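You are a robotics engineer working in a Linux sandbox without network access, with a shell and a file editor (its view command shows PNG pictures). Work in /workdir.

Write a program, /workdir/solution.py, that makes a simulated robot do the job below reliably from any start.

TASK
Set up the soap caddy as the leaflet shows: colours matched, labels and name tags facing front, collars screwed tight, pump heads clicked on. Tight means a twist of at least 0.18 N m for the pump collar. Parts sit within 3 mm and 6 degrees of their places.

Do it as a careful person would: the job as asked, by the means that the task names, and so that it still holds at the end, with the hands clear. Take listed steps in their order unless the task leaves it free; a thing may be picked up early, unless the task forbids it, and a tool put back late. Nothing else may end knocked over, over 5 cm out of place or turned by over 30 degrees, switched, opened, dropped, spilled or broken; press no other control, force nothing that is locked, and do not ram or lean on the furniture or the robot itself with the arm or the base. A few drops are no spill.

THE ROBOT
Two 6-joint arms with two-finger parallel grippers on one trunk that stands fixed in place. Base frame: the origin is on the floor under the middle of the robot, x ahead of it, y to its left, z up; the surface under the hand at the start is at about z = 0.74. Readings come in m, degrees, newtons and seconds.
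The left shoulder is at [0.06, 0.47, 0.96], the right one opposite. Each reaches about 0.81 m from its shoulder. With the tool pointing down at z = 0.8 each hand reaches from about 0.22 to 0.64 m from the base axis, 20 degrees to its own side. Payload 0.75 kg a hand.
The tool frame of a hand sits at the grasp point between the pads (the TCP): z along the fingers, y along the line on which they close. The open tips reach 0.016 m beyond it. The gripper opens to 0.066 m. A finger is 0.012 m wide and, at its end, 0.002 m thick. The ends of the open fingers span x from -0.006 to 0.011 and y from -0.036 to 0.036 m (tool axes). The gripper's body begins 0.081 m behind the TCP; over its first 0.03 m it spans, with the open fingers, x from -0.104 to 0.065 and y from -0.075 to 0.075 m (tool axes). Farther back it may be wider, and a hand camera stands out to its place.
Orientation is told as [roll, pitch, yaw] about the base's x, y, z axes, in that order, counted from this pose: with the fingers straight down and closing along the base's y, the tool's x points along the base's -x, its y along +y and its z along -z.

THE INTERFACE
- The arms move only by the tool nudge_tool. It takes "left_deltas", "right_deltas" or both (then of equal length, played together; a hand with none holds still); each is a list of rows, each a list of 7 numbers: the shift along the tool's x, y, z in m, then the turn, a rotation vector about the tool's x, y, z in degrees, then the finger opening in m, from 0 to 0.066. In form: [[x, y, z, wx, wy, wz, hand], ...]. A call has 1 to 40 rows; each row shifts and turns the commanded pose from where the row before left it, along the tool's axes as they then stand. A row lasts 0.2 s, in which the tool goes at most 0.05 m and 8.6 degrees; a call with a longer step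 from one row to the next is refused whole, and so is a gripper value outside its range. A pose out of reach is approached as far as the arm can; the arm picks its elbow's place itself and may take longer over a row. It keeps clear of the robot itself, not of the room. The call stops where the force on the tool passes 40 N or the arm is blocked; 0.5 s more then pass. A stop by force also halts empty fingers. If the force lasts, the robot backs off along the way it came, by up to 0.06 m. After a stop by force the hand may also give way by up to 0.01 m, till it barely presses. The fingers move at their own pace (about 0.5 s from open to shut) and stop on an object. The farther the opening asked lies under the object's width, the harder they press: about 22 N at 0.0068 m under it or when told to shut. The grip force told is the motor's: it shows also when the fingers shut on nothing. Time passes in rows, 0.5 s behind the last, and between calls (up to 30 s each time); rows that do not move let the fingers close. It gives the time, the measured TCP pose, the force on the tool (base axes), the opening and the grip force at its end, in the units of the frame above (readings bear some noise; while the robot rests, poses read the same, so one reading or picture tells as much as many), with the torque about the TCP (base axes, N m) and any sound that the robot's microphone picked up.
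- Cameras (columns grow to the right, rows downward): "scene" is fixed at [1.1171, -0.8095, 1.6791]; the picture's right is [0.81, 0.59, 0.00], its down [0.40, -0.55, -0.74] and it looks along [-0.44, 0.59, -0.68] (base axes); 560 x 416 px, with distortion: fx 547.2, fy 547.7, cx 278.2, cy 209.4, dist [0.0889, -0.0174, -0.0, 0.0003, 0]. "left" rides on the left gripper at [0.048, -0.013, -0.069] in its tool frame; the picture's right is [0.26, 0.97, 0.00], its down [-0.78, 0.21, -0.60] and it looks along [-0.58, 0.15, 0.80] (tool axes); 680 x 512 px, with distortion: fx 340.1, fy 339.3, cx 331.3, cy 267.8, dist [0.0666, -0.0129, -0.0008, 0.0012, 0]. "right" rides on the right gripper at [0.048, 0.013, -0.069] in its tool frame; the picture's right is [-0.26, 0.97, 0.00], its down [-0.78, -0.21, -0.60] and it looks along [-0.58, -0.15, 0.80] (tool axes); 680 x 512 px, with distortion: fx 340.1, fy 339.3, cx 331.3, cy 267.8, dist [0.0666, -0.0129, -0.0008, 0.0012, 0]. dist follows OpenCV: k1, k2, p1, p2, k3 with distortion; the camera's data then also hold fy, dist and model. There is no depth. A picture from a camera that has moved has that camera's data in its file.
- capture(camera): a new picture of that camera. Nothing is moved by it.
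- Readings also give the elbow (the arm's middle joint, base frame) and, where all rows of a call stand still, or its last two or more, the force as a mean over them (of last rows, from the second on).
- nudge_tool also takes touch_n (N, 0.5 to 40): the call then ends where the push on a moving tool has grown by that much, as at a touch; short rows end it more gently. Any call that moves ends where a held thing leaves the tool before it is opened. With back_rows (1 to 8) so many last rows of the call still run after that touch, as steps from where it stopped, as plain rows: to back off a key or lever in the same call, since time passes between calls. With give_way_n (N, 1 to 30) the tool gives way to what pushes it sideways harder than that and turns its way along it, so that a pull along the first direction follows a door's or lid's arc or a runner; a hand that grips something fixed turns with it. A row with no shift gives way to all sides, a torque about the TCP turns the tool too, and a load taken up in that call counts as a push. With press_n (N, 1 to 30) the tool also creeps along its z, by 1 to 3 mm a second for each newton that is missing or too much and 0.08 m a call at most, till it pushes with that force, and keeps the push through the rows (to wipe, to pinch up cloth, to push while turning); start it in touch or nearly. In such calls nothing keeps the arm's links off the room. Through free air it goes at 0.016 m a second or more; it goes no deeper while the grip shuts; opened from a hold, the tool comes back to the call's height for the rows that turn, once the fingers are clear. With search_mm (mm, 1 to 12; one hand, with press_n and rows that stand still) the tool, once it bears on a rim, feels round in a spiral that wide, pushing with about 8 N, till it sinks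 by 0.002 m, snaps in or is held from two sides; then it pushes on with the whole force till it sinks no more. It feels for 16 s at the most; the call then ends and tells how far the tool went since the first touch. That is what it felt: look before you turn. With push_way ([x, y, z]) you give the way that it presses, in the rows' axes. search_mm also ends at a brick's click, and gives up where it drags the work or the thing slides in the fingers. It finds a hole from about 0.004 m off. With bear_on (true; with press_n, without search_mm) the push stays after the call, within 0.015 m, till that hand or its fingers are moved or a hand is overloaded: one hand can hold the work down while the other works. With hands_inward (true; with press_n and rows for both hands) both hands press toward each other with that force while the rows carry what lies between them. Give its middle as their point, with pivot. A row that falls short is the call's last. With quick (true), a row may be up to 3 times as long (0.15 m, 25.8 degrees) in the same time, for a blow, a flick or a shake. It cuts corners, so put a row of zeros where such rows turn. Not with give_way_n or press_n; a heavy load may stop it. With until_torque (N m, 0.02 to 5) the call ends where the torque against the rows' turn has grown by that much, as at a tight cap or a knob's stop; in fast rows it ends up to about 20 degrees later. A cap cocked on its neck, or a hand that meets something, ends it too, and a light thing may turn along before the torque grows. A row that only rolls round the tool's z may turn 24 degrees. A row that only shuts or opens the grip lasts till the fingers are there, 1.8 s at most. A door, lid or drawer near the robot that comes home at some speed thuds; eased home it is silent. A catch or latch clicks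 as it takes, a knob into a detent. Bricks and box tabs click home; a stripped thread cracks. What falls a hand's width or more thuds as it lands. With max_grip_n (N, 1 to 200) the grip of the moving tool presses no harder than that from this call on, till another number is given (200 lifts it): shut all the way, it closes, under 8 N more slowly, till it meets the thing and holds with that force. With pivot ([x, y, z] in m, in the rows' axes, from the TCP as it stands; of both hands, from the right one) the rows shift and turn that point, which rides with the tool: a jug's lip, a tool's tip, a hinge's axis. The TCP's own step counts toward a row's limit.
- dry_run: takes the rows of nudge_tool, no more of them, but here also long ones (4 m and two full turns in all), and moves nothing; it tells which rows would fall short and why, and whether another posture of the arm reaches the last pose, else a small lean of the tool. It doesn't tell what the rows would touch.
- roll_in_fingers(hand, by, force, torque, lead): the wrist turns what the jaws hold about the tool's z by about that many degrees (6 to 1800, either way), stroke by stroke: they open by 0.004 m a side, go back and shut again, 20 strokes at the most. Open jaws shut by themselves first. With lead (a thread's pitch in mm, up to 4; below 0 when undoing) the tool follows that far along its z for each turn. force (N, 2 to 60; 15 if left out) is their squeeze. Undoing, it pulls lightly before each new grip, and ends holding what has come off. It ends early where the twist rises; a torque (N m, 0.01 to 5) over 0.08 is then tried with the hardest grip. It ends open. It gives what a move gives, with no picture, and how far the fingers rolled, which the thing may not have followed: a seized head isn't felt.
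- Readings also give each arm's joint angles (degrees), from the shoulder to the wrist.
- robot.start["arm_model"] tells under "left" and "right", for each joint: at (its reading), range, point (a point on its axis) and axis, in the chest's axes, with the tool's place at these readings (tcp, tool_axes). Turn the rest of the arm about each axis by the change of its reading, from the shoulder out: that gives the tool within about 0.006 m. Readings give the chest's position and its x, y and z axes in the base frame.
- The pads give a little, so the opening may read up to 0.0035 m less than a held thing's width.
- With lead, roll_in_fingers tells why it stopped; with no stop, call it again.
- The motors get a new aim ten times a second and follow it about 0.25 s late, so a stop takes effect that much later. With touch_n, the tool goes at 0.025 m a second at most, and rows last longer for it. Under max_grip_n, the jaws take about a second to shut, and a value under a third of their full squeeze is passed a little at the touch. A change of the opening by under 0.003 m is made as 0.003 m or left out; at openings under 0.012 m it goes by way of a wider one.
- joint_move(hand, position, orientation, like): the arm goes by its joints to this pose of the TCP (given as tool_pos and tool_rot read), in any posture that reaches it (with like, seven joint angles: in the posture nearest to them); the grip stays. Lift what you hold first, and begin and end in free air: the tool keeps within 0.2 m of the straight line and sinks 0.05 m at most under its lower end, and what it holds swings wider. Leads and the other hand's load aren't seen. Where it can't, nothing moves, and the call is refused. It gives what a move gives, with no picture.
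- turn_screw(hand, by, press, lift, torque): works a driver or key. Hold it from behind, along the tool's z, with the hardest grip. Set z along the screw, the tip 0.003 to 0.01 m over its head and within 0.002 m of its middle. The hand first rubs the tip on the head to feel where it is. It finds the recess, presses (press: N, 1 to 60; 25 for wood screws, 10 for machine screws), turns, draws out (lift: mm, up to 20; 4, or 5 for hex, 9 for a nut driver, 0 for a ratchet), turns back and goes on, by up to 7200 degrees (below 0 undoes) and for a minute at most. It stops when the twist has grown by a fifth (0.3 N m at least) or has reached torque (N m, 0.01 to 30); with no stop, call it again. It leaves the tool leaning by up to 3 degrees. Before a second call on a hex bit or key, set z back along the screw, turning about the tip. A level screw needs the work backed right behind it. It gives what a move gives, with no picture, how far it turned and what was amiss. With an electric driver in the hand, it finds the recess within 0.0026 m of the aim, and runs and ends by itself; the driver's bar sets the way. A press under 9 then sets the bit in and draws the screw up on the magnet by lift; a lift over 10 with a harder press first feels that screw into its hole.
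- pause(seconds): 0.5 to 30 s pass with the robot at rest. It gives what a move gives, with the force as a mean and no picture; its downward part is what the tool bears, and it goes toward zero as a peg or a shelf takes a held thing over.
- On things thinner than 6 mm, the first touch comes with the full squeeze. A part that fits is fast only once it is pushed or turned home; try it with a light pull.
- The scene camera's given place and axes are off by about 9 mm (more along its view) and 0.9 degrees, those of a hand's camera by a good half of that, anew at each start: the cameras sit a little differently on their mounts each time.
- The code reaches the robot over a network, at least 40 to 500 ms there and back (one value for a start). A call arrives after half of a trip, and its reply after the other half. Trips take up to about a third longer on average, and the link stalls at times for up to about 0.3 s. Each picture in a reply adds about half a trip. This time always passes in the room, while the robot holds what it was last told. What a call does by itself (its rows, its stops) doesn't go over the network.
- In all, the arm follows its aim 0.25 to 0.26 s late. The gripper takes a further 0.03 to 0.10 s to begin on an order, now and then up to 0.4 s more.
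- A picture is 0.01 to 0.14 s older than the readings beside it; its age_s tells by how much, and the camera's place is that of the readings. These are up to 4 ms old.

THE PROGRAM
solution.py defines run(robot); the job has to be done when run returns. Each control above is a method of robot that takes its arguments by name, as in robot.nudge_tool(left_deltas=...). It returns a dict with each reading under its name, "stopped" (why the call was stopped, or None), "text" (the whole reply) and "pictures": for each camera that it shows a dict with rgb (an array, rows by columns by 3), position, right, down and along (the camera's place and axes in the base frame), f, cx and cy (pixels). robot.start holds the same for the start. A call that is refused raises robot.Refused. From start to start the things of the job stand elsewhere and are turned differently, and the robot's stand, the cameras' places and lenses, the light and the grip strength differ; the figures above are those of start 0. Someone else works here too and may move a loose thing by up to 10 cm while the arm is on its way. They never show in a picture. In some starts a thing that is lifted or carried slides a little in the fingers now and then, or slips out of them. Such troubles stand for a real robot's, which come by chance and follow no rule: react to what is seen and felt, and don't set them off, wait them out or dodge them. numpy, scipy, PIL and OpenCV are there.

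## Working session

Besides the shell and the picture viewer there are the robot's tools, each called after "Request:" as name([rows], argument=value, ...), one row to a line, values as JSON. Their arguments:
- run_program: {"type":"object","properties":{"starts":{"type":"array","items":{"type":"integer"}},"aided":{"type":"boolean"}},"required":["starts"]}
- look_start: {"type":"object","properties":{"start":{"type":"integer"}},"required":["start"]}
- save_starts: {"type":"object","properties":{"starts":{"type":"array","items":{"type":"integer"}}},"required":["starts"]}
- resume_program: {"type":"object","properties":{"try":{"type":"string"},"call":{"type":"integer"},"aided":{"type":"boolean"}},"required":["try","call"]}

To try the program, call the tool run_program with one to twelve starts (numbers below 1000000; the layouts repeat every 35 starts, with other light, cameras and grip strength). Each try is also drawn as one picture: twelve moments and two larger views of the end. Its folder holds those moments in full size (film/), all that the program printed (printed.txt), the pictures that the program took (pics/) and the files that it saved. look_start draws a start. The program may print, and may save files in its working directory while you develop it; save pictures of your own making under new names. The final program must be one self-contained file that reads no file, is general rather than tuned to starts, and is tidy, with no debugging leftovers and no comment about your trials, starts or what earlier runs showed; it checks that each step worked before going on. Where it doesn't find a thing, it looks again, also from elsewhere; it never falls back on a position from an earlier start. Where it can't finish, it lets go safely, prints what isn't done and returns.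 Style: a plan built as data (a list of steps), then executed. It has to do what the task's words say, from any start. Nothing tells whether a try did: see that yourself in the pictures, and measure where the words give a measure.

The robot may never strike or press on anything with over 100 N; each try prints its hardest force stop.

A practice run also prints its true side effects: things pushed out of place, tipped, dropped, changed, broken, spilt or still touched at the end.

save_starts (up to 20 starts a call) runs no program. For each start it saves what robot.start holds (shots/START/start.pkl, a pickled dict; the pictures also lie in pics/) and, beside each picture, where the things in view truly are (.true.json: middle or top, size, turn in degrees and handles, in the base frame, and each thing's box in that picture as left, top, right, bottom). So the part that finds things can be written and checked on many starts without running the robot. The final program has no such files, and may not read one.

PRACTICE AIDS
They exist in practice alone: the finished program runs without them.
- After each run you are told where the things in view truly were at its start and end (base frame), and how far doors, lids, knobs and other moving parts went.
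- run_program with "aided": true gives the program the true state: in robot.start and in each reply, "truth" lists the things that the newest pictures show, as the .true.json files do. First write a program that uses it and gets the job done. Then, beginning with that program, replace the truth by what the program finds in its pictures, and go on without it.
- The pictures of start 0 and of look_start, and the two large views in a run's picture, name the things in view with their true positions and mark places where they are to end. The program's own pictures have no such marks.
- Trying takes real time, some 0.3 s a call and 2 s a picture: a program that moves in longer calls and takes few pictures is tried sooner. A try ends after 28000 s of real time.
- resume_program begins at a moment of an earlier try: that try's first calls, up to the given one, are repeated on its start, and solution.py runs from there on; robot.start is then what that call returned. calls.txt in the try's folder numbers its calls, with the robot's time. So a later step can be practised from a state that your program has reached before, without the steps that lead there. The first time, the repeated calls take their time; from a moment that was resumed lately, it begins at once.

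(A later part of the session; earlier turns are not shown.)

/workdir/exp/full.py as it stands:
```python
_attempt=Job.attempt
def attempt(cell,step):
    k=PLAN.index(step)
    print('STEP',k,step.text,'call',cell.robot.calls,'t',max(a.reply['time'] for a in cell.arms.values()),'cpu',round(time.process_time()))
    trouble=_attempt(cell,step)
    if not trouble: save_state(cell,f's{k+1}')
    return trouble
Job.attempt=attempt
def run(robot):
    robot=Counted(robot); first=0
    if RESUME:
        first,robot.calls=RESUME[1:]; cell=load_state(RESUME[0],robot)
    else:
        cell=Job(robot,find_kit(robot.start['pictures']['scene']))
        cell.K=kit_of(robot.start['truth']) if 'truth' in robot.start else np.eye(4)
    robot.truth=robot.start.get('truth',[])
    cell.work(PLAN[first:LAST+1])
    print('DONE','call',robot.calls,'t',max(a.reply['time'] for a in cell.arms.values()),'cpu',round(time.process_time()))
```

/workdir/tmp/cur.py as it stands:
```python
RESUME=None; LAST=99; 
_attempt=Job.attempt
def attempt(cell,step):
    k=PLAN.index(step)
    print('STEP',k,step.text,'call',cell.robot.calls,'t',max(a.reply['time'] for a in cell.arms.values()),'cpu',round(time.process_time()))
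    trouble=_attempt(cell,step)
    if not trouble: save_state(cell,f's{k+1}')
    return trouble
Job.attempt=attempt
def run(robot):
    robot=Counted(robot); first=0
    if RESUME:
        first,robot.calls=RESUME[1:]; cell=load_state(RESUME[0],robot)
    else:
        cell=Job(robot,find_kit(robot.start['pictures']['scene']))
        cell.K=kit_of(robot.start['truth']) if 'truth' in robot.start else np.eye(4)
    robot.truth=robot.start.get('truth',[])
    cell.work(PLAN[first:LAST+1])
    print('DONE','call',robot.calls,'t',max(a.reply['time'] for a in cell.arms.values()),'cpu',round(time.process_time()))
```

Request:
run_program(starts=[175,177,179,180,182,183,185,188,192,197,206,209], aided=true)

```text
start 175: the program ran to its end; ended at 1611 s after 929 calls; force stops 0; side effects: none; picture: runs/062_start175/film.png
truly, at the start (base frame, m): square pump bottle middle [0.48, -0.305, 0.803], turned 98.0 degrees; name tag middle [0.575, -0.22, 0.762], turned 90.0 degrees; dip tube pump middle [0.458, 0.203, 0.819], turned 90.0 degrees; lock clip middle [0.657, -0.39, 0.75], turned 90.0 degrees; square pump bottle middle [0.48, -0.22, 0.803], turned 84.0 degrees; name tag middle [0.575, -0.39, 0.762], turned 90.0 degrees; dip tube pump middle [0.458, 0.275, 0.819], turned 90.0 degrees; lock clip middle [0.657, -0.305, 0.75], turned 90.0 degrees; square pump bottle middle [0.48, -0.39, 0.803], turned 94.0 degrees; name tag middle [0.575, -0.305, 0.762], turned 90.0 degrees; dip tube pump middle [0.458, 0.347, 0.819], turned 90.0 degrees; lock clip middle [0.657, -0.22, 0.75], turned 90.0 degrees; pump collar middle [0.555, 0.19, 0.752], turned 90.0 degrees; press-on pump head middle [0.648, 0.194, 0.754], turned 105.0 degrees; pump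 collar middle [0.555, 0.275, 0.752], turned 90.0 degrees; press-on pump head middle [0.631, 0.281, 0.754], turned 82.0 degrees
truly, at the end (base frame, m): square pump bottle middle [0.466, -0.087, 0.807], turned 88.0 degrees; name tag middle [0.511, -0.088, 0.778], turned 88.0 degrees; lock clip middle [0.474, -0.087, 0.878], turned 88.0 degrees; square pump bottle middle [0.468, -0.015, 0.807], turned 88.0 degrees; name tag middle [0.513, -0.016, 0.778], turned 89.0 degrees; lock clip middle [0.474, -0.015, 0.878], turned 86.0 degrees; square pump bottle middle [0.47, 0.057, 0.807], turned 88.0 degrees; name tag middle [0.515, 0.056, 0.778], turned 89.0 degrees; lock clip middle [0.478, 0.057, 0.878], turned 88.0 degrees; pump collar middle [0.466, -0.087, 0.864], turned -72.0 degrees; press-on pump head middle [0.479, -0.088, 0.896], turned 87.0 degrees; pump collar middle [0.468, -0.015, 0.864], turned -42.0 degrees; press-on pump head middle [0.481, -0.015, 0.896], turned 87.0 degrees; pump collar middle [0.47, 0.057, 0.864], turned 136.0 degrees; press-on pump head middle [0.483, 0.057, 0.896], turned 88.0 degrees; yellow pyjama top middle [0.577, -0.554, 0.775], its own corners (two of the hem, then the upper outer ends) [[0.649, -0.556, 0.742], [0.591, -0.557, 0.741], [0.536, -0.465, 0.744], [0.64, -0.617, 0.741]], the middle of its top edge [0.478, -0.534, 0.742], 19% lying open

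start 177: the program ran to its end; ended at 1886 s after 949 calls; force stops 0; side effects: none; picture: runs/062_start177/film.png
truly, at the start (base frame, m): square pump bottle middle [0.43, -0.155, 0.803], turned 98.0 degrees; name tag middle [0.525, -0.07, 0.762], turned 90.0 degrees; dip tube pump middle [0.408, 0.353, 0.819], turned 90.0 degrees; lock clip middle [0.607, -0.24, 0.75], turned 90.0 degrees; square pump bottle middle [0.43, -0.07, 0.803], turned 84.0 degrees; name tag middle [0.525, -0.24, 0.762], turned 90.0 degrees; dip tube pump middle [0.408, 0.425, 0.819], turned 90.0 degrees; lock clip middle [0.607, -0.155, 0.75], turned 90.0 degrees; square pump bottle middle [0.43, -0.24, 0.803], turned 94.0 degrees; name tag middle [0.525, -0.155, 0.762], turned 90.0 degrees; dip tube pump middle [0.408, 0.497, 0.819], turned 90.0 degrees; lock clip middle [0.607, -0.07, 0.75], turned 90.0 degrees; pump collar middle [0.505, 0.34, 0.752], turned 90.0 degrees; press-on pump head middle [0.598, 0.343, 0.754], turned 105.0 degrees; pump collar middle [0.505, 0.425, 0.752], turned 90.0 degrees; press-on pump head middle [0.599, 0.423, 0.754], turned 80.0 degrees
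truly, at the end (base frame, m): square pump bottle middle [0.442, 0.037, 0.807], turned 91.0 degrees; name tag middle [0.487, 0.038, 0.778], turned 90.0 degrees; lock clip middle [0.449, 0.037, 0.878], turned 91.0 degrees; square pump bottle middle [0.441, 0.109, 0.807], turned 90.0 degrees; name tag middle [0.486, 0.11, 0.778], turned 91.0 degrees; lock clip middle [0.448, 0.109, 0.878], turned 92.0 degrees; square pump bottle middle [0.44, 0.181, 0.807], turned 90.0 degrees; name tag middle [0.485, 0.181, 0.778], turned 91.0 degrees; lock clip middle [0.447, 0.182, 0.878], turned 91.0 degrees; pump collar middle [0.442, 0.037, 0.864], turned 20.0 degrees; press-on pump head middle [0.455, 0.034, 0.896], turned 76.0 degrees; pump collar middle [0.441, 0.109, 0.864], turned 14.0 degrees; press-on pump head middle [0.454, 0.109, 0.896], turned 89.0 degrees; pump collar middle [0.44, 0.181, 0.864], turned -128.0 degrees; press-on pump head middle [0.453, 0.181, 0.896], turned 90.0 degrees; yellow pyjama top middle [0.527, -0.404, 0.775], its own corners (two of the hem, then the upper outer ends) [[0.599, -0.406, 0.742], [0.541, -0.407, 0.741], [0.486, -0.315, 0.744], [0.59, -0.467, 0.741]], the middle of its top edge [0.428, -0.384, 0.742], 19% lying open

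start 179: the program ran to its end; ended at 1812 s after 1037 calls; force stops 0; side effects: none; picture: runs/062_start179/film.png
truly, at the start (base frame, m): square pump bottle middle [0.439, -0.16, 0.803], turned 99.0 degrees; name tag middle [0.532, -0.073, 0.762], turned 91.0 degrees; dip tube pump middle [0.407, 0.348, 0.819], turned 91.0 degrees; lock clip middle [0.618, -0.241, 0.75], turned 91.0 degrees; square pump bottle middle [0.437, -0.075, 0.803], turned 85.0 degrees; name tag middle [0.536, -0.243, 0.762], turned 91.0 degrees; dip tube pump middle [0.406, 0.42, 0.819], turned 91.0 degrees; lock clip middle [0.616, -0.156, 0.75], turned 91.0 degrees; square pump bottle middle [0.44, -0.245, 0.803], turned 95.0 degrees; name tag middle [0.534, -0.158, 0.762], turned 91.0 degrees; dip tube pump middle [0.404, 0.492, 0.819], turned 91.0 degrees; lock clip middle [0.614, -0.071, 0.75], turned 91.0 degrees; pump collar middle [0.504, 0.337, 0.752], turned 91.0 degrees; press-on pump head middle [0.597, 0.342, 0.754], turned 106.0 degrees; pump collar middle [0.519, 0.409, 0.752], turned -110.0 degrees; press-on pump head middle [0.596, 0.421, 0.754], turned 81.0 degrees
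truly, at the end (base frame, m): square pump bottle middle [0.429, 0.026, 0.807], turned 91.0 degrees; name tag middle [0.473, 0.026, 0.778], turned 91.0 degrees; lock clip middle [0.437, 0.026, 0.878], turned 94.0 degrees; square pump bottle middle [0.428, 0.098, 0.807], turned 90.0 degrees; name tag middle [0.472, 0.099, 0.778], turned 91.0 degrees; dip tube pump middle [0.428, 0.098, 0.827], turned -151.0 degrees; lock clip middle [0.435, 0.098, 0.878], turned 87.0 degrees; square pump bottle middle [0.427, 0.17, 0.807], turned 90.0 degrees; name tag middle [0.471, 0.17, 0.778], turned 91.0 degrees; lock clip middle [0.435, 0.17, 0.878], turned 91.0 degrees; pump collar middle [0.429, 0.026, 0.864], turned 22.0 degrees; press-on pump head middle [0.442, 0.026, 0.897], turned 90.0 degrees; pump collar middle [0.428, 0.098, 0.864], turned -124.0 degrees; press-on pump head middle [0.442, 0.098, 0.897], turned 90.0 degrees; pump collar middle [0.427, 0.17, 0.864], turned -161.0 degrees; press-on pump head middle [0.44, 0.17, 0.896], turned 90.0 degrees

start 180: the program ran to its end; ended at 1694 s after 863 calls; force stops 0; side effects: none; picture: runs/062_start180/film.png
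truly, at the start (base frame, m): square pump bottle middle [0.434, -0.351, 0.803], turned 99.0 degrees; name tag middle [0.528, -0.265, 0.762], turned 91.0 degrees; dip tube pump middle [0.405, 0.156, 0.819], turned 91.0 degrees; lock clip middle [0.612, -0.434, 0.75], turned 91.0 degrees; square pump bottle middle [0.433, -0.266, 0.803], turned 85.0 degrees; name tag middle [0.53, -0.435, 0.762], turned 91.0 degrees; dip tube pump middle [0.404, 0.228, 0.819], turned 91.0 degrees; lock clip middle [0.611, -0.349, 0.75], turned 91.0 degrees; square pump bottle middle [0.435, -0.436, 0.803], turned 95.0 degrees; name tag middle [0.529, -0.35, 0.762], turned 91.0 degrees; dip tube pump middle [0.403, 0.3, 0.819], turned 91.0 degrees; lock clip middle [0.61, -0.264, 0.75], turned 91.0 degrees; pump collar middle [0.502, 0.145, 0.752], turned 91.0 degrees; press-on pump head middle [0.596, 0.149, 0.754], turned 106.0 degrees; pump collar middle [0.501, 0.23, 0.752], turned 91.0 degrees; press-on pump head middle [0.595, 0.228, 0.754], turned 81.0 degrees
truly, at the end (base frame, m): square pump bottle middle [0.422, -0.106, 0.807], turned 92.0 degrees; name tag middle [0.467, -0.104, 0.778], turned 92.0 degrees; dip tube pump middle [0.422, -0.105, 0.827], turned 152.0 degrees; lock clip middle [0.43, -0.105, 0.878], turned 93.0 degrees; square pump bottle middle [0.419, -0.034, 0.807], turned 92.0 degrees; name tag middle [0.464, -0.033, 0.778], turned 91.0 degrees; lock clip middle [0.426, -0.033, 0.878], turned 94.0 degrees; square pump bottle middle [0.416, 0.038, 0.807], turned 93.0 degrees; name tag middle [0.462, 0.039, 0.778], turned 92.0 degrees; lock clip middle [0.423, 0.038, 0.878], turned 89.0 degrees; pump collar middle [0.422, -0.106, 0.864], turned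 -38.0 degrees; press-on pump head middle [0.436, -0.105, 0.896], turned 91.0 degrees; pump collar middle [0.419, -0.034, 0.864], turned 79.0 degrees; press-on pump head middle [0.433, -0.034, 0.896], turned 92.0 degrees; pump collar middle [0.416, 0.038, 0.864], turned 79.0 degrees; press-on pump head middle [0.43, 0.039, 0.897], turned 91.0 degrees

start 182: the program ran to its end; ended at 1627 s after 885 calls; force stops 0; side effects: none; picture: runs/062_start182/film.png
truly, at the start (base frame, m): square pump bottle middle [0.429, -0.317, 0.803], turned 98.0 degrees; name tag middle [0.524, -0.232, 0.762], turned 90.0 degrees; dip tube pump middle [0.41, 0.191, 0.819], turned 90.0 degrees; lock clip middle [0.605, -0.403, 0.75], turned 90.0 degrees; square pump bottle middle [0.429, -0.232, 0.803], turned 84.0 degrees; name tag middle [0.523, -0.402, 0.762], turned 90.0 degrees; dip tube pump middle [0.41, 0.263, 0.819], turned 90.0 degrees; lock clip middle [0.606, -0.318, 0.75], turned 90.0 degrees; square pump bottle middle [0.428, -0.402, 0.803], turned 94.0 degrees; name tag middle [0.524, -0.317, 0.762], turned 90.0 degrees; dip tube pump middle [0.411, 0.335, 0.819], turned 90.0 degrees; lock clip middle [0.606, -0.233, 0.75], turned 90.0 degrees; pump collar middle [0.507, 0.178, 0.752], turned 90.0 degrees; press-on pump head middle [0.6, 0.181, 0.754], turned 105.0 degrees; pump collar middle [0.507, 0.263, 0.752], turned 90.0 degrees; press-on pump head middle [0.601, 0.26, 0.754], turned 80.0 degrees
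truly, at the end (base frame, m): square pump bottle middle [0.422, -0.101, 0.807], turned 90.0 degrees; name tag middle [0.467, -0.101, 0.778], turned 90.0 degrees; dip tube pump middle [0.422, -0.101, 0.827], turned 145.0 degrees; lock clip middle [0.431, -0.1, 0.878], turned 90.0 degrees; square pump bottle middle [0.423, -0.028, 0.807], turned 89.0 degrees; name tag middle [0.467, -0.029, 0.778], turned 90.0 degrees; lock clip middle [0.431, -0.028, 0.878], turned 91.0 degrees; square pump bottle middle [0.422, 0.044, 0.807], turned 91.0 degrees; name tag middle [0.467, 0.043, 0.778], turned 90.0 degrees; lock clip middle [0.43, 0.043, 0.878], turned 89.0 degrees; pump collar middle [0.422, -0.101, 0.864], turned -40.0 degrees; press-on pump head middle [0.436, -0.102, 0.896], turned 87.0 degrees; pump collar middle [0.423, -0.028, 0.864], turned 18.0 degrees; press-on pump head middle [0.436, -0.028, 0.896], turned 88.0 degrees; pump collar middle [0.422, 0.044, 0.864], turned 20.0 degrees; press-on pump head middle [0.436, 0.043, 0.897], turned 89.0 degrees

start 183: the program ran to its end; ended at 2581 s after 1292 calls; force stops 0; side effects: none; picture: runs/062_start183/film.png
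truly, at the start (base frame, m): square pump bottle middle [0.531, -0.251, 0.803], turned 98.0 degrees; name tag middle [0.626, -0.165, 0.762], turned 90.0 degrees; dip tube pump middle [0.505, 0.257, 0.819], turned 90.0 degrees; lock clip middle [0.709, -0.334, 0.75], turned 90.0 degrees; square pump bottle middle [0.531, -0.166, 0.803], turned 84.0 degrees; name tag middle [0.627, -0.335, 0.762], turned 90.0 degrees; dip tube pump middle [0.505, 0.329, 0.819], turned 90.0 degrees; lock clip middle [0.709, -0.249, 0.75], turned 90.0 degrees; square pump bottle middle [0.532, -0.336, 0.803], turned 94.0 degrees; name tag middle [0.627, -0.25, 0.762], turned 90.0 degrees; dip tube pump middle [0.504, 0.401, 0.819], turned 90.0 degrees; lock clip middle [0.708, -0.164, 0.75], turned 90.0 degrees; pump collar middle [0.603, 0.245, 0.752], turned 90.0 degrees; press-on pump head middle [0.696, 0.249, 0.754], turned 105.0 degrees; pump collar middle [0.62, 0.35, 0.752], turned 63.0 degrees; press-on pump head middle [0.695, 0.328, 0.754], turned 80.0 degrees
truly, at the end (base frame, m): square pump bottle middle [0.523, -0.033, 0.807], turned 92.0 degrees; name tag middle [0.568, -0.032, 0.778], turned 92.0 degrees; lock clip middle [0.529, -0.032, 0.878], turned 94.0 degrees; square pump bottle middle [0.52, 0.039, 0.807], turned 92.0 degrees; name tag middle [0.564, 0.04, 0.778], turned 92.0 degrees; dip tube pump middle [0.519, 0.039, 0.827], turned -19.0 degrees; lock clip middle [0.728, 0.089, 0.746], turned 151.0 degrees; square pump bottle middle [0.518, 0.11, 0.807], turned 92.0 degrees; name tag middle [0.563, 0.112, 0.778], turned 92.0 degrees; lock clip middle [0.525, 0.11, 0.878], turned 94.0 degrees; pump collar middle [0.523, -0.033, 0.864], turned -39.0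 degrees; press-on pump head middle [0.536, -0.032, 0.896], turned 93.0 degrees; pump collar middle [0.52, 0.039, 0.864], turned -97.0 degrees; press-on pump head middle [0.533, 0.039, 0.896], turned 92.0 degrees; pump collar middle [0.518, 0.11, 0.864], turned 140.0 degrees; press-on pump head middle [0.532, 0.111, 0.896], turned 92.0 degrees

start 185: the program ran to its end; ended at 1755 s after 922 calls; force stops 0; side effects: none; picture: runs/062_start185/film.png
truly, at the start (base frame, m): square pump bottle middle [0.432, -0.209, 0.803], turned 98.0 degrees; name tag middle [0.527, -0.123, 0.762], turned 90.0 degrees; dip tube pump middle [0.408, 0.299, 0.819], turned 90.0 degrees; lock clip middle [0.609, -0.293, 0.75], turned 90.0 degrees; square pump bottle middle [0.431, -0.124, 0.803], turned 84.0 degrees; name tag middle [0.527, -0.293, 0.762], turned 90.0 degrees; dip tube pump middle [0.408, 0.371, 0.819], turned 90.0 degrees; lock clip middle [0.609, -0.208, 0.75], turned 90.0 degrees; square pump bottle middle [0.432, -0.294, 0.803], turned 94.0 degrees; name tag middle [0.527, -0.208, 0.762], turned 90.0 degrees; dip tube pump middle [0.407, 0.443, 0.819], turned 90.0 degrees; lock clip middle [0.609, -0.123, 0.75], turned 90.0 degrees; pump collar middle [0.505, 0.287, 0.752], turned 90.0 degrees; press-on pump head middle [0.598, 0.29, 0.754], turned 105.0 degrees; pump collar middle [0.505, 0.372, 0.752], turned 90.0 degrees; press-on pump head middle [0.598, 0.37, 0.754], turned 80.0 degrees
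truly, at the end (base frame, m): square pump bottle middle [0.423, -0.021, 0.807], turned 89.0 degrees; name tag middle [0.467, -0.022, 0.778], turned 90.0 degrees; dip tube pump middle [0.423, -0.021, 0.827], turned 148.0 degrees; lock clip middle [0.429, -0.021, 0.878], turned 88.0 degrees; square pump bottle middle [0.423, 0.05, 0.807], turned 90.0 degrees; name tag middle [0.468, 0.05, 0.778], turned 90.0 degrees; lock clip middle [0.43, 0.049, 0.878], turned 87.0 degrees; square pump bottle middle [0.424, 0.123, 0.807], turned 90.0 degrees; name tag middle [0.469, 0.122, 0.778], turned 90.0 degrees; lock clip middle [0.432, 0.122, 0.878], turned 90.0 degrees; pump collar middle [0.423, -0.021, 0.864], turned 16.0 degrees; press-on pump head middle [0.436, -0.021, 0.896], turned 89.0 degrees; pump collar middle [0.423, 0.05, 0.864], turned 9.0 degrees; press-on pump head middle [0.436, 0.05, 0.896], turned 90.0 degrees; pump collar middle [0.424, 0.123, 0.864], turned 79.0 degrees; press-on pump head middle [0.438, 0.123, 0.896], turned 89.0 degrees

start 188: the program ran to its end; ended at 2123 s after 1026 calls; force stops 0; side effects: none; picture: runs/062_start188/film.png
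truly, at the start (base frame, m): square pump bottle middle [0.474, -0.297, 0.803], turned 98.0 degrees; name tag middle [0.569, -0.212, 0.762], turned 90.0 degrees; dip tube pump middle [0.45, 0.21, 0.819], turned 90.0 degrees; lock clip middle [0.651, -0.382, 0.75], turned 90.0 degrees; square pump bottle middle [0.474, -0.212, 0.803], turned 84.0 degrees; name tag middle [0.569, -0.382, 0.762], turned 90.0 degrees; dip tube pump middle [0.449, 0.282, 0.819], turned 90.0 degrees; lock clip middle [0.651, -0.297, 0.75], turned 90.0 degrees; square pump bottle middle [0.474, -0.382, 0.803], turned 94.0 degrees; name tag middle [0.569, -0.297, 0.762], turned 90.0 degrees; dip tube pump middle [0.449, 0.354, 0.819], turned 90.0 degrees; lock clip middle [0.651, -0.212, 0.75], turned 90.0 degrees; pump collar middle [0.547, 0.198, 0.752], turned 90.0 degrees; press-on pump head middle [0.64, 0.202, 0.754], turned 105.0 degrees; pump collar middle [0.563, 0.272, 0.752], turned 71.0 degrees; press-on pump head middle [0.64, 0.281, 0.754], turned 80.0 degrees
truly, at the end (base frame, m): square pump bottle middle [0.454, -0.06, 0.807], turned 89.0 degrees; name tag middle [0.5, -0.06, 0.778], turned 89.0 degrees; lock clip middle [0.461, -0.06, 0.878], turned 88.0 degrees; square pump bottle middle [0.456, 0.012, 0.807], turned 89.0 degrees; name tag middle [0.501, 0.011, 0.778], turned 88.0 degrees; lock clip middle [0.463, 0.012, 0.878], turned 92.0 degrees; square pump bottle middle [0.457, 0.084, 0.807], turned 89.0 degrees; name tag middle [0.503, 0.083, 0.778], turned 89.0 degrees; lock clip middle [0.465, 0.085, 0.878], turned 90.0 degrees; pump collar middle [0.454, -0.06, 0.864], turned -42.0 degrees; press-on pump head middle [0.468, -0.06, 0.896], turned 89.0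 degrees; pump collar middle [0.456, 0.012, 0.864], turned 118.0 degrees; press-on pump head middle [0.47, 0.011, 0.896], turned 90.0 degrees; pump collar middle [0.457, 0.084, 0.864], turned 75.0 degrees; press-on pump head middle [0.471, 0.084, 0.896], turned 89.0 degrees; yellow pyjama top middle [0.577, -0.554, 0.775], its own corners (two of the hem, then the upper outer ends) [[0.649, -0.556, 0.742], [0.59, -0.557, 0.741], [0.536, -0.465, 0.744], [0.64, -0.617, 0.741]], the middle of its top edge [0.478, -0.534, 0.742], 19% lying open

start 192: the program ran to its end; ended at 1689 s after 920 calls; force stops 0; side effects: none; picture: runs/062_start192/film.png
truly, at the start (base frame, m): square pump bottle middle [0.48, -0.368, 0.803], turned 99.0 degrees; name tag middle [0.574, -0.281, 0.762], turned 91.0 degrees; dip tube pump middle [0.451, 0.14, 0.819], turned 91.0 degrees; lock clip middle [0.658, -0.45, 0.75], turned 91.0 degrees; square pump bottle middle [0.479, -0.283, 0.803], turned 85.0 degrees; name tag middle [0.576, -0.451, 0.762], turned 91.0 degrees; dip tube pump middle [0.45, 0.212, 0.819], turned 91.0 degrees; lock clip middle [0.657, -0.365, 0.75], turned 91.0 degrees; square pump bottle middle [0.481, -0.453, 0.803], turned 95.0 degrees; name tag middle [0.575, -0.366, 0.762], turned 91.0 degrees; dip tube pump middle [0.449, 0.284, 0.819], turned 91.0 degrees; lock clip middle [0.656, -0.28, 0.75], turned 91.0 degrees; pump collar middle [0.548, 0.128, 0.752], turned 91.0 degrees; press-on pump head middle [0.641, 0.133, 0.754], turned 106.0 degrees; pump collar middle [0.556, 0.228, 0.752], turned 17.0 degrees; press-on pump head middle [0.641, 0.212, 0.754], turned 81.0 degrees
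truly, at the end (base frame, m): square pump bottle middle [0.468, -0.115, 0.807], turned 91.0 degrees; name tag middle [0.513, -0.113, 0.778], turned 92.0 degrees; lock clip middle [0.475, -0.114, 0.878], turned 91.0 degrees; square pump bottle middle [0.466, -0.043, 0.807], turned 91.0 degrees; name tag middle [0.511, -0.042, 0.778], turned 91.0 degrees; dip tube pump middle [0.466, -0.042, 0.827], turned 1.0 degrees; lock clip middle [0.473, -0.043, 0.878], turned 88.0 degrees; square pump bottle middle [0.464, 0.029, 0.807], turned 91.0 degrees; name tag middle [0.51, 0.03, 0.778], turned 92.0 degrees; lock clip middle [0.472, 0.03, 0.878], turned 90.0 degrees; pump collar middle [0.468, -0.115, 0.864], turned -70.0 degrees; press-on pump head middle [0.482, -0.115, 0.896], turned 91.0 degrees; pump collar middle [0.466, -0.043, 0.864], turned -144.0 degrees; press-on pump head middle [0.48, -0.042, 0.896], turned 91.0 degrees; pump collar middle [0.464, 0.029, 0.864], turned 78.0 degrees; press-on pump head middle [0.477, 0.03, 0.896], turned 91.0 degrees

start 197: the program ran to its end; ended at 2347 s after 1215 calls; force stops 0; side effects: none; picture: runs/062_start197/film.png
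truly, at the start (base frame, m): square pump bottle middle [0.481, -0.15, 0.803], turned 98.0 degrees; name tag middle [0.576, -0.065, 0.762], turned 90.0 degrees; dip tube pump middle [0.461, 0.358, 0.819], turned 90.0 degrees; lock clip middle [0.658, -0.235, 0.75], turned 90.0 degrees; square pump bottle middle [0.481, -0.065, 0.803], turned 84.0 degrees; name tag middle [0.576, -0.235, 0.762], turned 90.0 degrees; dip tube pump middle [0.461, 0.43, 0.819], turned 90.0 degrees; lock clip middle [0.658, -0.15, 0.75], turned 90.0 degrees; square pump bottle middle [0.481, -0.235, 0.803], turned 94.0 degrees; name tag middle [0.576, -0.15, 0.762], turned 90.0 degrees; dip tube pump middle [0.461, 0.502, 0.819], turned 90.0 degrees; lock clip middle [0.658, -0.065, 0.75], turned 90.0 degrees; pump collar middle [0.558, 0.345, 0.752], turned 90.0 degrees; press-on pump head middle [0.651, 0.348, 0.754], turned 105.0 degrees; pump collar middle [0.558, 0.43, 0.752], turned 90.0 degrees; press-on pump head middle [0.651, 0.427, 0.754], turned 80.0 degrees
truly, at the end (base frame, m): square pump bottle middle [0.472, 0.07, 0.807], turned 91.0 degrees; name tag middle [0.518, 0.07, 0.778], turned 91.0 degrees; lock clip middle [0.48, 0.07, 0.878], turned 91.0 degrees; square pump bottle middle [0.472, 0.142, 0.807], turned 90.0 degrees; name tag middle [0.517, 0.143, 0.778], turned 91.0 degrees; lock clip middle [0.48, 0.142, 0.878], turned 88.0 degrees; square pump bottle middle [0.47, 0.214, 0.807], turned 91.0 degrees; name tag middle [0.515, 0.214, 0.778], turned 91.0 degrees; lock clip middle [0.477, 0.213, 0.878], turned 86.0 degrees; pump collar middle [0.472, 0.07, 0.864], turned 20.0 degrees; press-on pump head middle [0.486, 0.07, 0.896], turned 91.0 degrees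; pump collar middle [0.472, 0.142, 0.864], turned 15.0 degrees; press-on pump head middle [0.485, 0.142, 0.896], turned 90.0 degrees; pump collar middle [0.47, 0.214, 0.864], turned -110.0 degrees; press-on pump head middle [0.484, 0.214, 0.896], turned 90.0 degrees; yellow pyjama top middle [0.577, -0.404, 0.775], its own corners (two of the hem, then the upper outer ends) [[0.649, -0.406, 0.742], [0.591, -0.407, 0.741], [0.536, -0.315, 0.744], [0.64, -0.467, 0.741]], the middle of its top edge [0.478, -0.384, 0.742], 19% lying open

start 206: the program ran to its end; ended at 2526 s after 1324 calls; force stops 0; side effects: none; picture: runs/062_start206/film.png
truly, at the start (base frame, m): square pump bottle middle [0.541, -0.264, 0.803], turned 100.0 degrees; name tag middle [0.633, -0.176, 0.762], turned 92.0 degrees; dip tube pump middle [0.502, 0.243, 0.819], turned 92.0 degrees; lock clip middle [0.721, -0.343, 0.75], turned 92.0 degrees; square pump bottle middle [0.538, -0.179, 0.803], turned 86.0 degrees; name tag middle [0.639, -0.346, 0.762], turned 92.0 degrees; dip tube pump middle [0.5, 0.315, 0.819], turned 92.0 degrees; lock clip middle [0.718, -0.258, 0.75], turned 92.0 degrees; square pump bottle middle [0.544, -0.349, 0.803], turned 96.0 degrees; name tag middle [0.636, -0.261, 0.762], turned 92.0 degrees; dip tube pump middle [0.498, 0.387, 0.819], turned 92.0 degrees; lock clip middle [0.715, -0.174, 0.75], turned 92.0 degrees; pump collar middle [0.6, 0.233, 0.752], turned 92.0 degrees; press-on pump head middle [0.693, 0.24, 0.754], turned 107.0 degrees; pump collar middle [0.602, 0.338, 0.752], turned -97.0 degrees; press-on pump head middle [0.69, 0.319, 0.754], turned 82.0 degrees
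truly, at the end (base frame, m): square pump bottle middle [0.521, -0.043, 0.807], turned 93.0 degrees; name tag middle [0.566, -0.041, 0.778], turned 93.0 degrees; lock clip middle [0.528, -0.042, 0.878], turned 95.0 degrees; square pump bottle middle [0.517, 0.029, 0.807], turned 93.0 degrees; name tag middle [0.562, 0.031, 0.778], turned 93.0 degrees; lock clip middle [0.525, 0.029, 0.878], turned 95.0 degrees; square pump bottle middle [0.513, 0.1, 0.807], turned 94.0 degrees; name tag middle [0.558, 0.103, 0.778], turned 93.0 degrees; lock clip middle [0.688, 0.046, 0.75], turned -44.0 degrees; pump collar middle [0.521, -0.043, 0.864], turned -48.0 degrees; press-on pump head middle [0.535, -0.042, 0.896], turned 92.0 degrees; pump collar middle [0.517, 0.029, 0.864], turned 132.0 degrees; press-on pump head middle [0.53, 0.029, 0.896], turned 93.0 degrees; pump collar middle [0.513, 0.1, 0.864], turned 142.0 degrees; press-on pump head middle [0.526, 0.101, 0.896], turned 92.0 degrees; yellow pyjama top middle [0.627, -0.504, 0.775], its own corners (two of the hem, then the upper outer ends) [[0.699, -0.506, 0.742], [0.64, -0.507, 0.741], [0.586, -0.415, 0.744], [0.69, -0.567, 0.741]], the middle of its top edge [0.528, -0.484, 0.742], 19% lying open

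start 209: the program ran to its end; ended at 2199 s after 1131 calls; force stops 0; side effects: none; picture: runs/062_start209/film.png
truly, at the start (base frame, m): square pump bottle middle [0.53, -0.255, 0.803], turned 98.0 degrees; name tag middle [0.625, -0.17, 0.762], turned 90.0 degrees; dip tube pump middle [0.508, 0.253, 0.819], turned 90.0 degrees; lock clip middle [0.707, -0.34, 0.75], turned 90.0 degrees; square pump bottle middle [0.53, -0.17, 0.803], turned 84.0 degrees; name tag middle [0.625, -0.34, 0.762], turned 90.0 degrees; dip tube pump middle [0.508, 0.325, 0.819], turned 90.0 degrees; lock clip middle [0.707, -0.255, 0.75], turned 90.0 degrees; square pump bottle middle [0.53, -0.34, 0.803], turned 94.0 degrees; name tag middle [0.625, -0.255, 0.762], turned 90.0 degrees; dip tube pump middle [0.508, 0.397, 0.819], turned 90.0 degrees; lock clip middle [0.707, -0.17, 0.75], turned 90.0 degrees; pump collar middle [0.605, 0.24, 0.752], turned 90.0 degrees; press-on pump head middle [0.698, 0.244, 0.754], turned 105.0 degrees; pump collar middle [0.605, 0.325, 0.752], turned 90.0 degrees; press-on pump head middle [0.698, 0.323, 0.754], turned 80.0 degrees
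truly, at the end (base frame, m): square pump bottle middle [0.52, -0.034, 0.807], turned 92.0 degrees; name tag middle [0.566, -0.033, 0.778], turned 92.0 degrees; dip tube pump middle [0.52, -0.034, 0.827], turned 151.0 degrees; lock clip middle [0.707, -0.34, 0.75], turned 90.0 degrees; square pump bottle middle [0.518, 0.038, 0.807], turned 92.0 degrees; name tag middle [0.563, 0.039, 0.778], turned 92.0 degrees; dip tube pump middle [0.518, 0.038, 0.827], turned 150.0 degrees; lock clip middle [0.707, -0.255, 0.75], turned 90.0 degrees; square pump bottle middle [0.515, 0.109, 0.807], turned 92.0 degrees; name tag middle [0.56, 0.111, 0.778], turned 92.0 degrees; dip tube pump middle [0.515, 0.11, 0.827], turned 155.0 degrees; lock clip middle [0.745, 0.078, 0.75], turned -26.0 degrees; pump collar middle [0.52, -0.034, 0.864], turned -68.0 degrees; press-on pump head middle [0.701, 0.245, 0.754], turned 106.0 degrees; pump collar middle [0.518, 0.038, 0.864], turned -39.0 degrees; press-on pump head middle [0.7, 0.324, 0.754], turned 81.0 degrees
Could not slide the purple lock clip on: not found: purple clip.
Not done: slide the purple lock clip on; slide the orange lock clip on; slide the teal lock clip on; see that the teal lock clip sits right; click a head onto the teal bottle; see that the orange lock clip sits right; click a head onto the orange bottle; see that the purple lock clip sits right; click a head onto the purple bottle; see that the teal bottle's head faces front; see that the orange bottle's head faces front; see that the purple bottle's head faces front; take the hands away
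```

```bash
cd /workdir; ls; ls dev; wc -l dev/*.py; cat mk.sh build.sh; cat tmp/lg.sh tmp/sm.sh
```

```text
__pycache__
build.sh
dev
dev_bak1
dev_bak2
dev_bak3
dev_bak4
dev_bak5
dev_bak6
exp
mk.sh
old
pics
runs
shots
solution.py
start0
tmp
a_geo.py
b_pic.py
c_belief.py
d_kin.py
e_parts.py
f_arm.py
g_room.py
h_cell.py
i_find.py
j_holds.py
k_hands.py
m_job.py
w_run.py
x_dbg.py
   180 dev/a_geo.py
   144 dev/b_pic.py
   231 dev/c_belief.py
   168 dev/d_kin.py
    75 dev/e_parts.py
   238 dev/f_arm.py
   119 dev/g_room.py
   148 dev/h_cell.py
   171 dev/i_find.py
   250 dev/j_holds.py
   393 dev/k_hands.py
   250 dev/m_job.py
    11 dev/w_run.py
   130 dev/x_dbg.py
  2508 total
#!/bin/bash
# mk.sh [run_folder step] : dev build, optionally resuming before a step of an earlier run; LAST=n stops after a step
cd /workdir
if [ -n "$1" ]; then c=$(grep -a "^SAVED s$2 " runs/$1/log.txt | awk '{print $4}'); r="('/workdir/runs/$1/s$2.pkl',$2,$c)"; echo "resume $1 call $c"; else r=None; fi
(echo "RESUME=$r; LAST=${LAST:-99}; $EXTRA"; cat exp/full.py) > tmp/cur.py; ./build.sh tmp/cur.py
#!/bin/bash
# build.sh [experiment file]
cd /workdir
if [ -n "$1" ]; then cat dev/[a-w]_*.py dev/x_dbg.py $1 > solution.py; else cat dev/[a-w]_*.py > solution.py; fi
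python3 -m py_compile solution.py
#!/bin/bash
# lg.sh RUN 'from regex' 'to regex' [width] [max lines]
awk -v a="$2" -v b="$3" '!on&&$0~a{on=1;print;next} on{print; if($0~b) exit}' /workdir/runs/$1/log.txt | grep -av "   hit\|^SAVED" | sed -E 's/\[ +/[/g; s/  +/ /g; s/truth-belief/tb/' | cut -c1-${4:-170} | head -${5:-60}
#!/bin/bash
# sm.sh RUN : summary
grep -aE "^(STEP|==|TROUBLE|FAILED|DONE)|seated|tightened|review|   drag|      ! " /workdir/runs/$1/log.txt | sed -E 's/ in its place at the//; s/ station//; s/\[ +/[/g; s/  +/ /g' | cut -c1-${2:-170}
```

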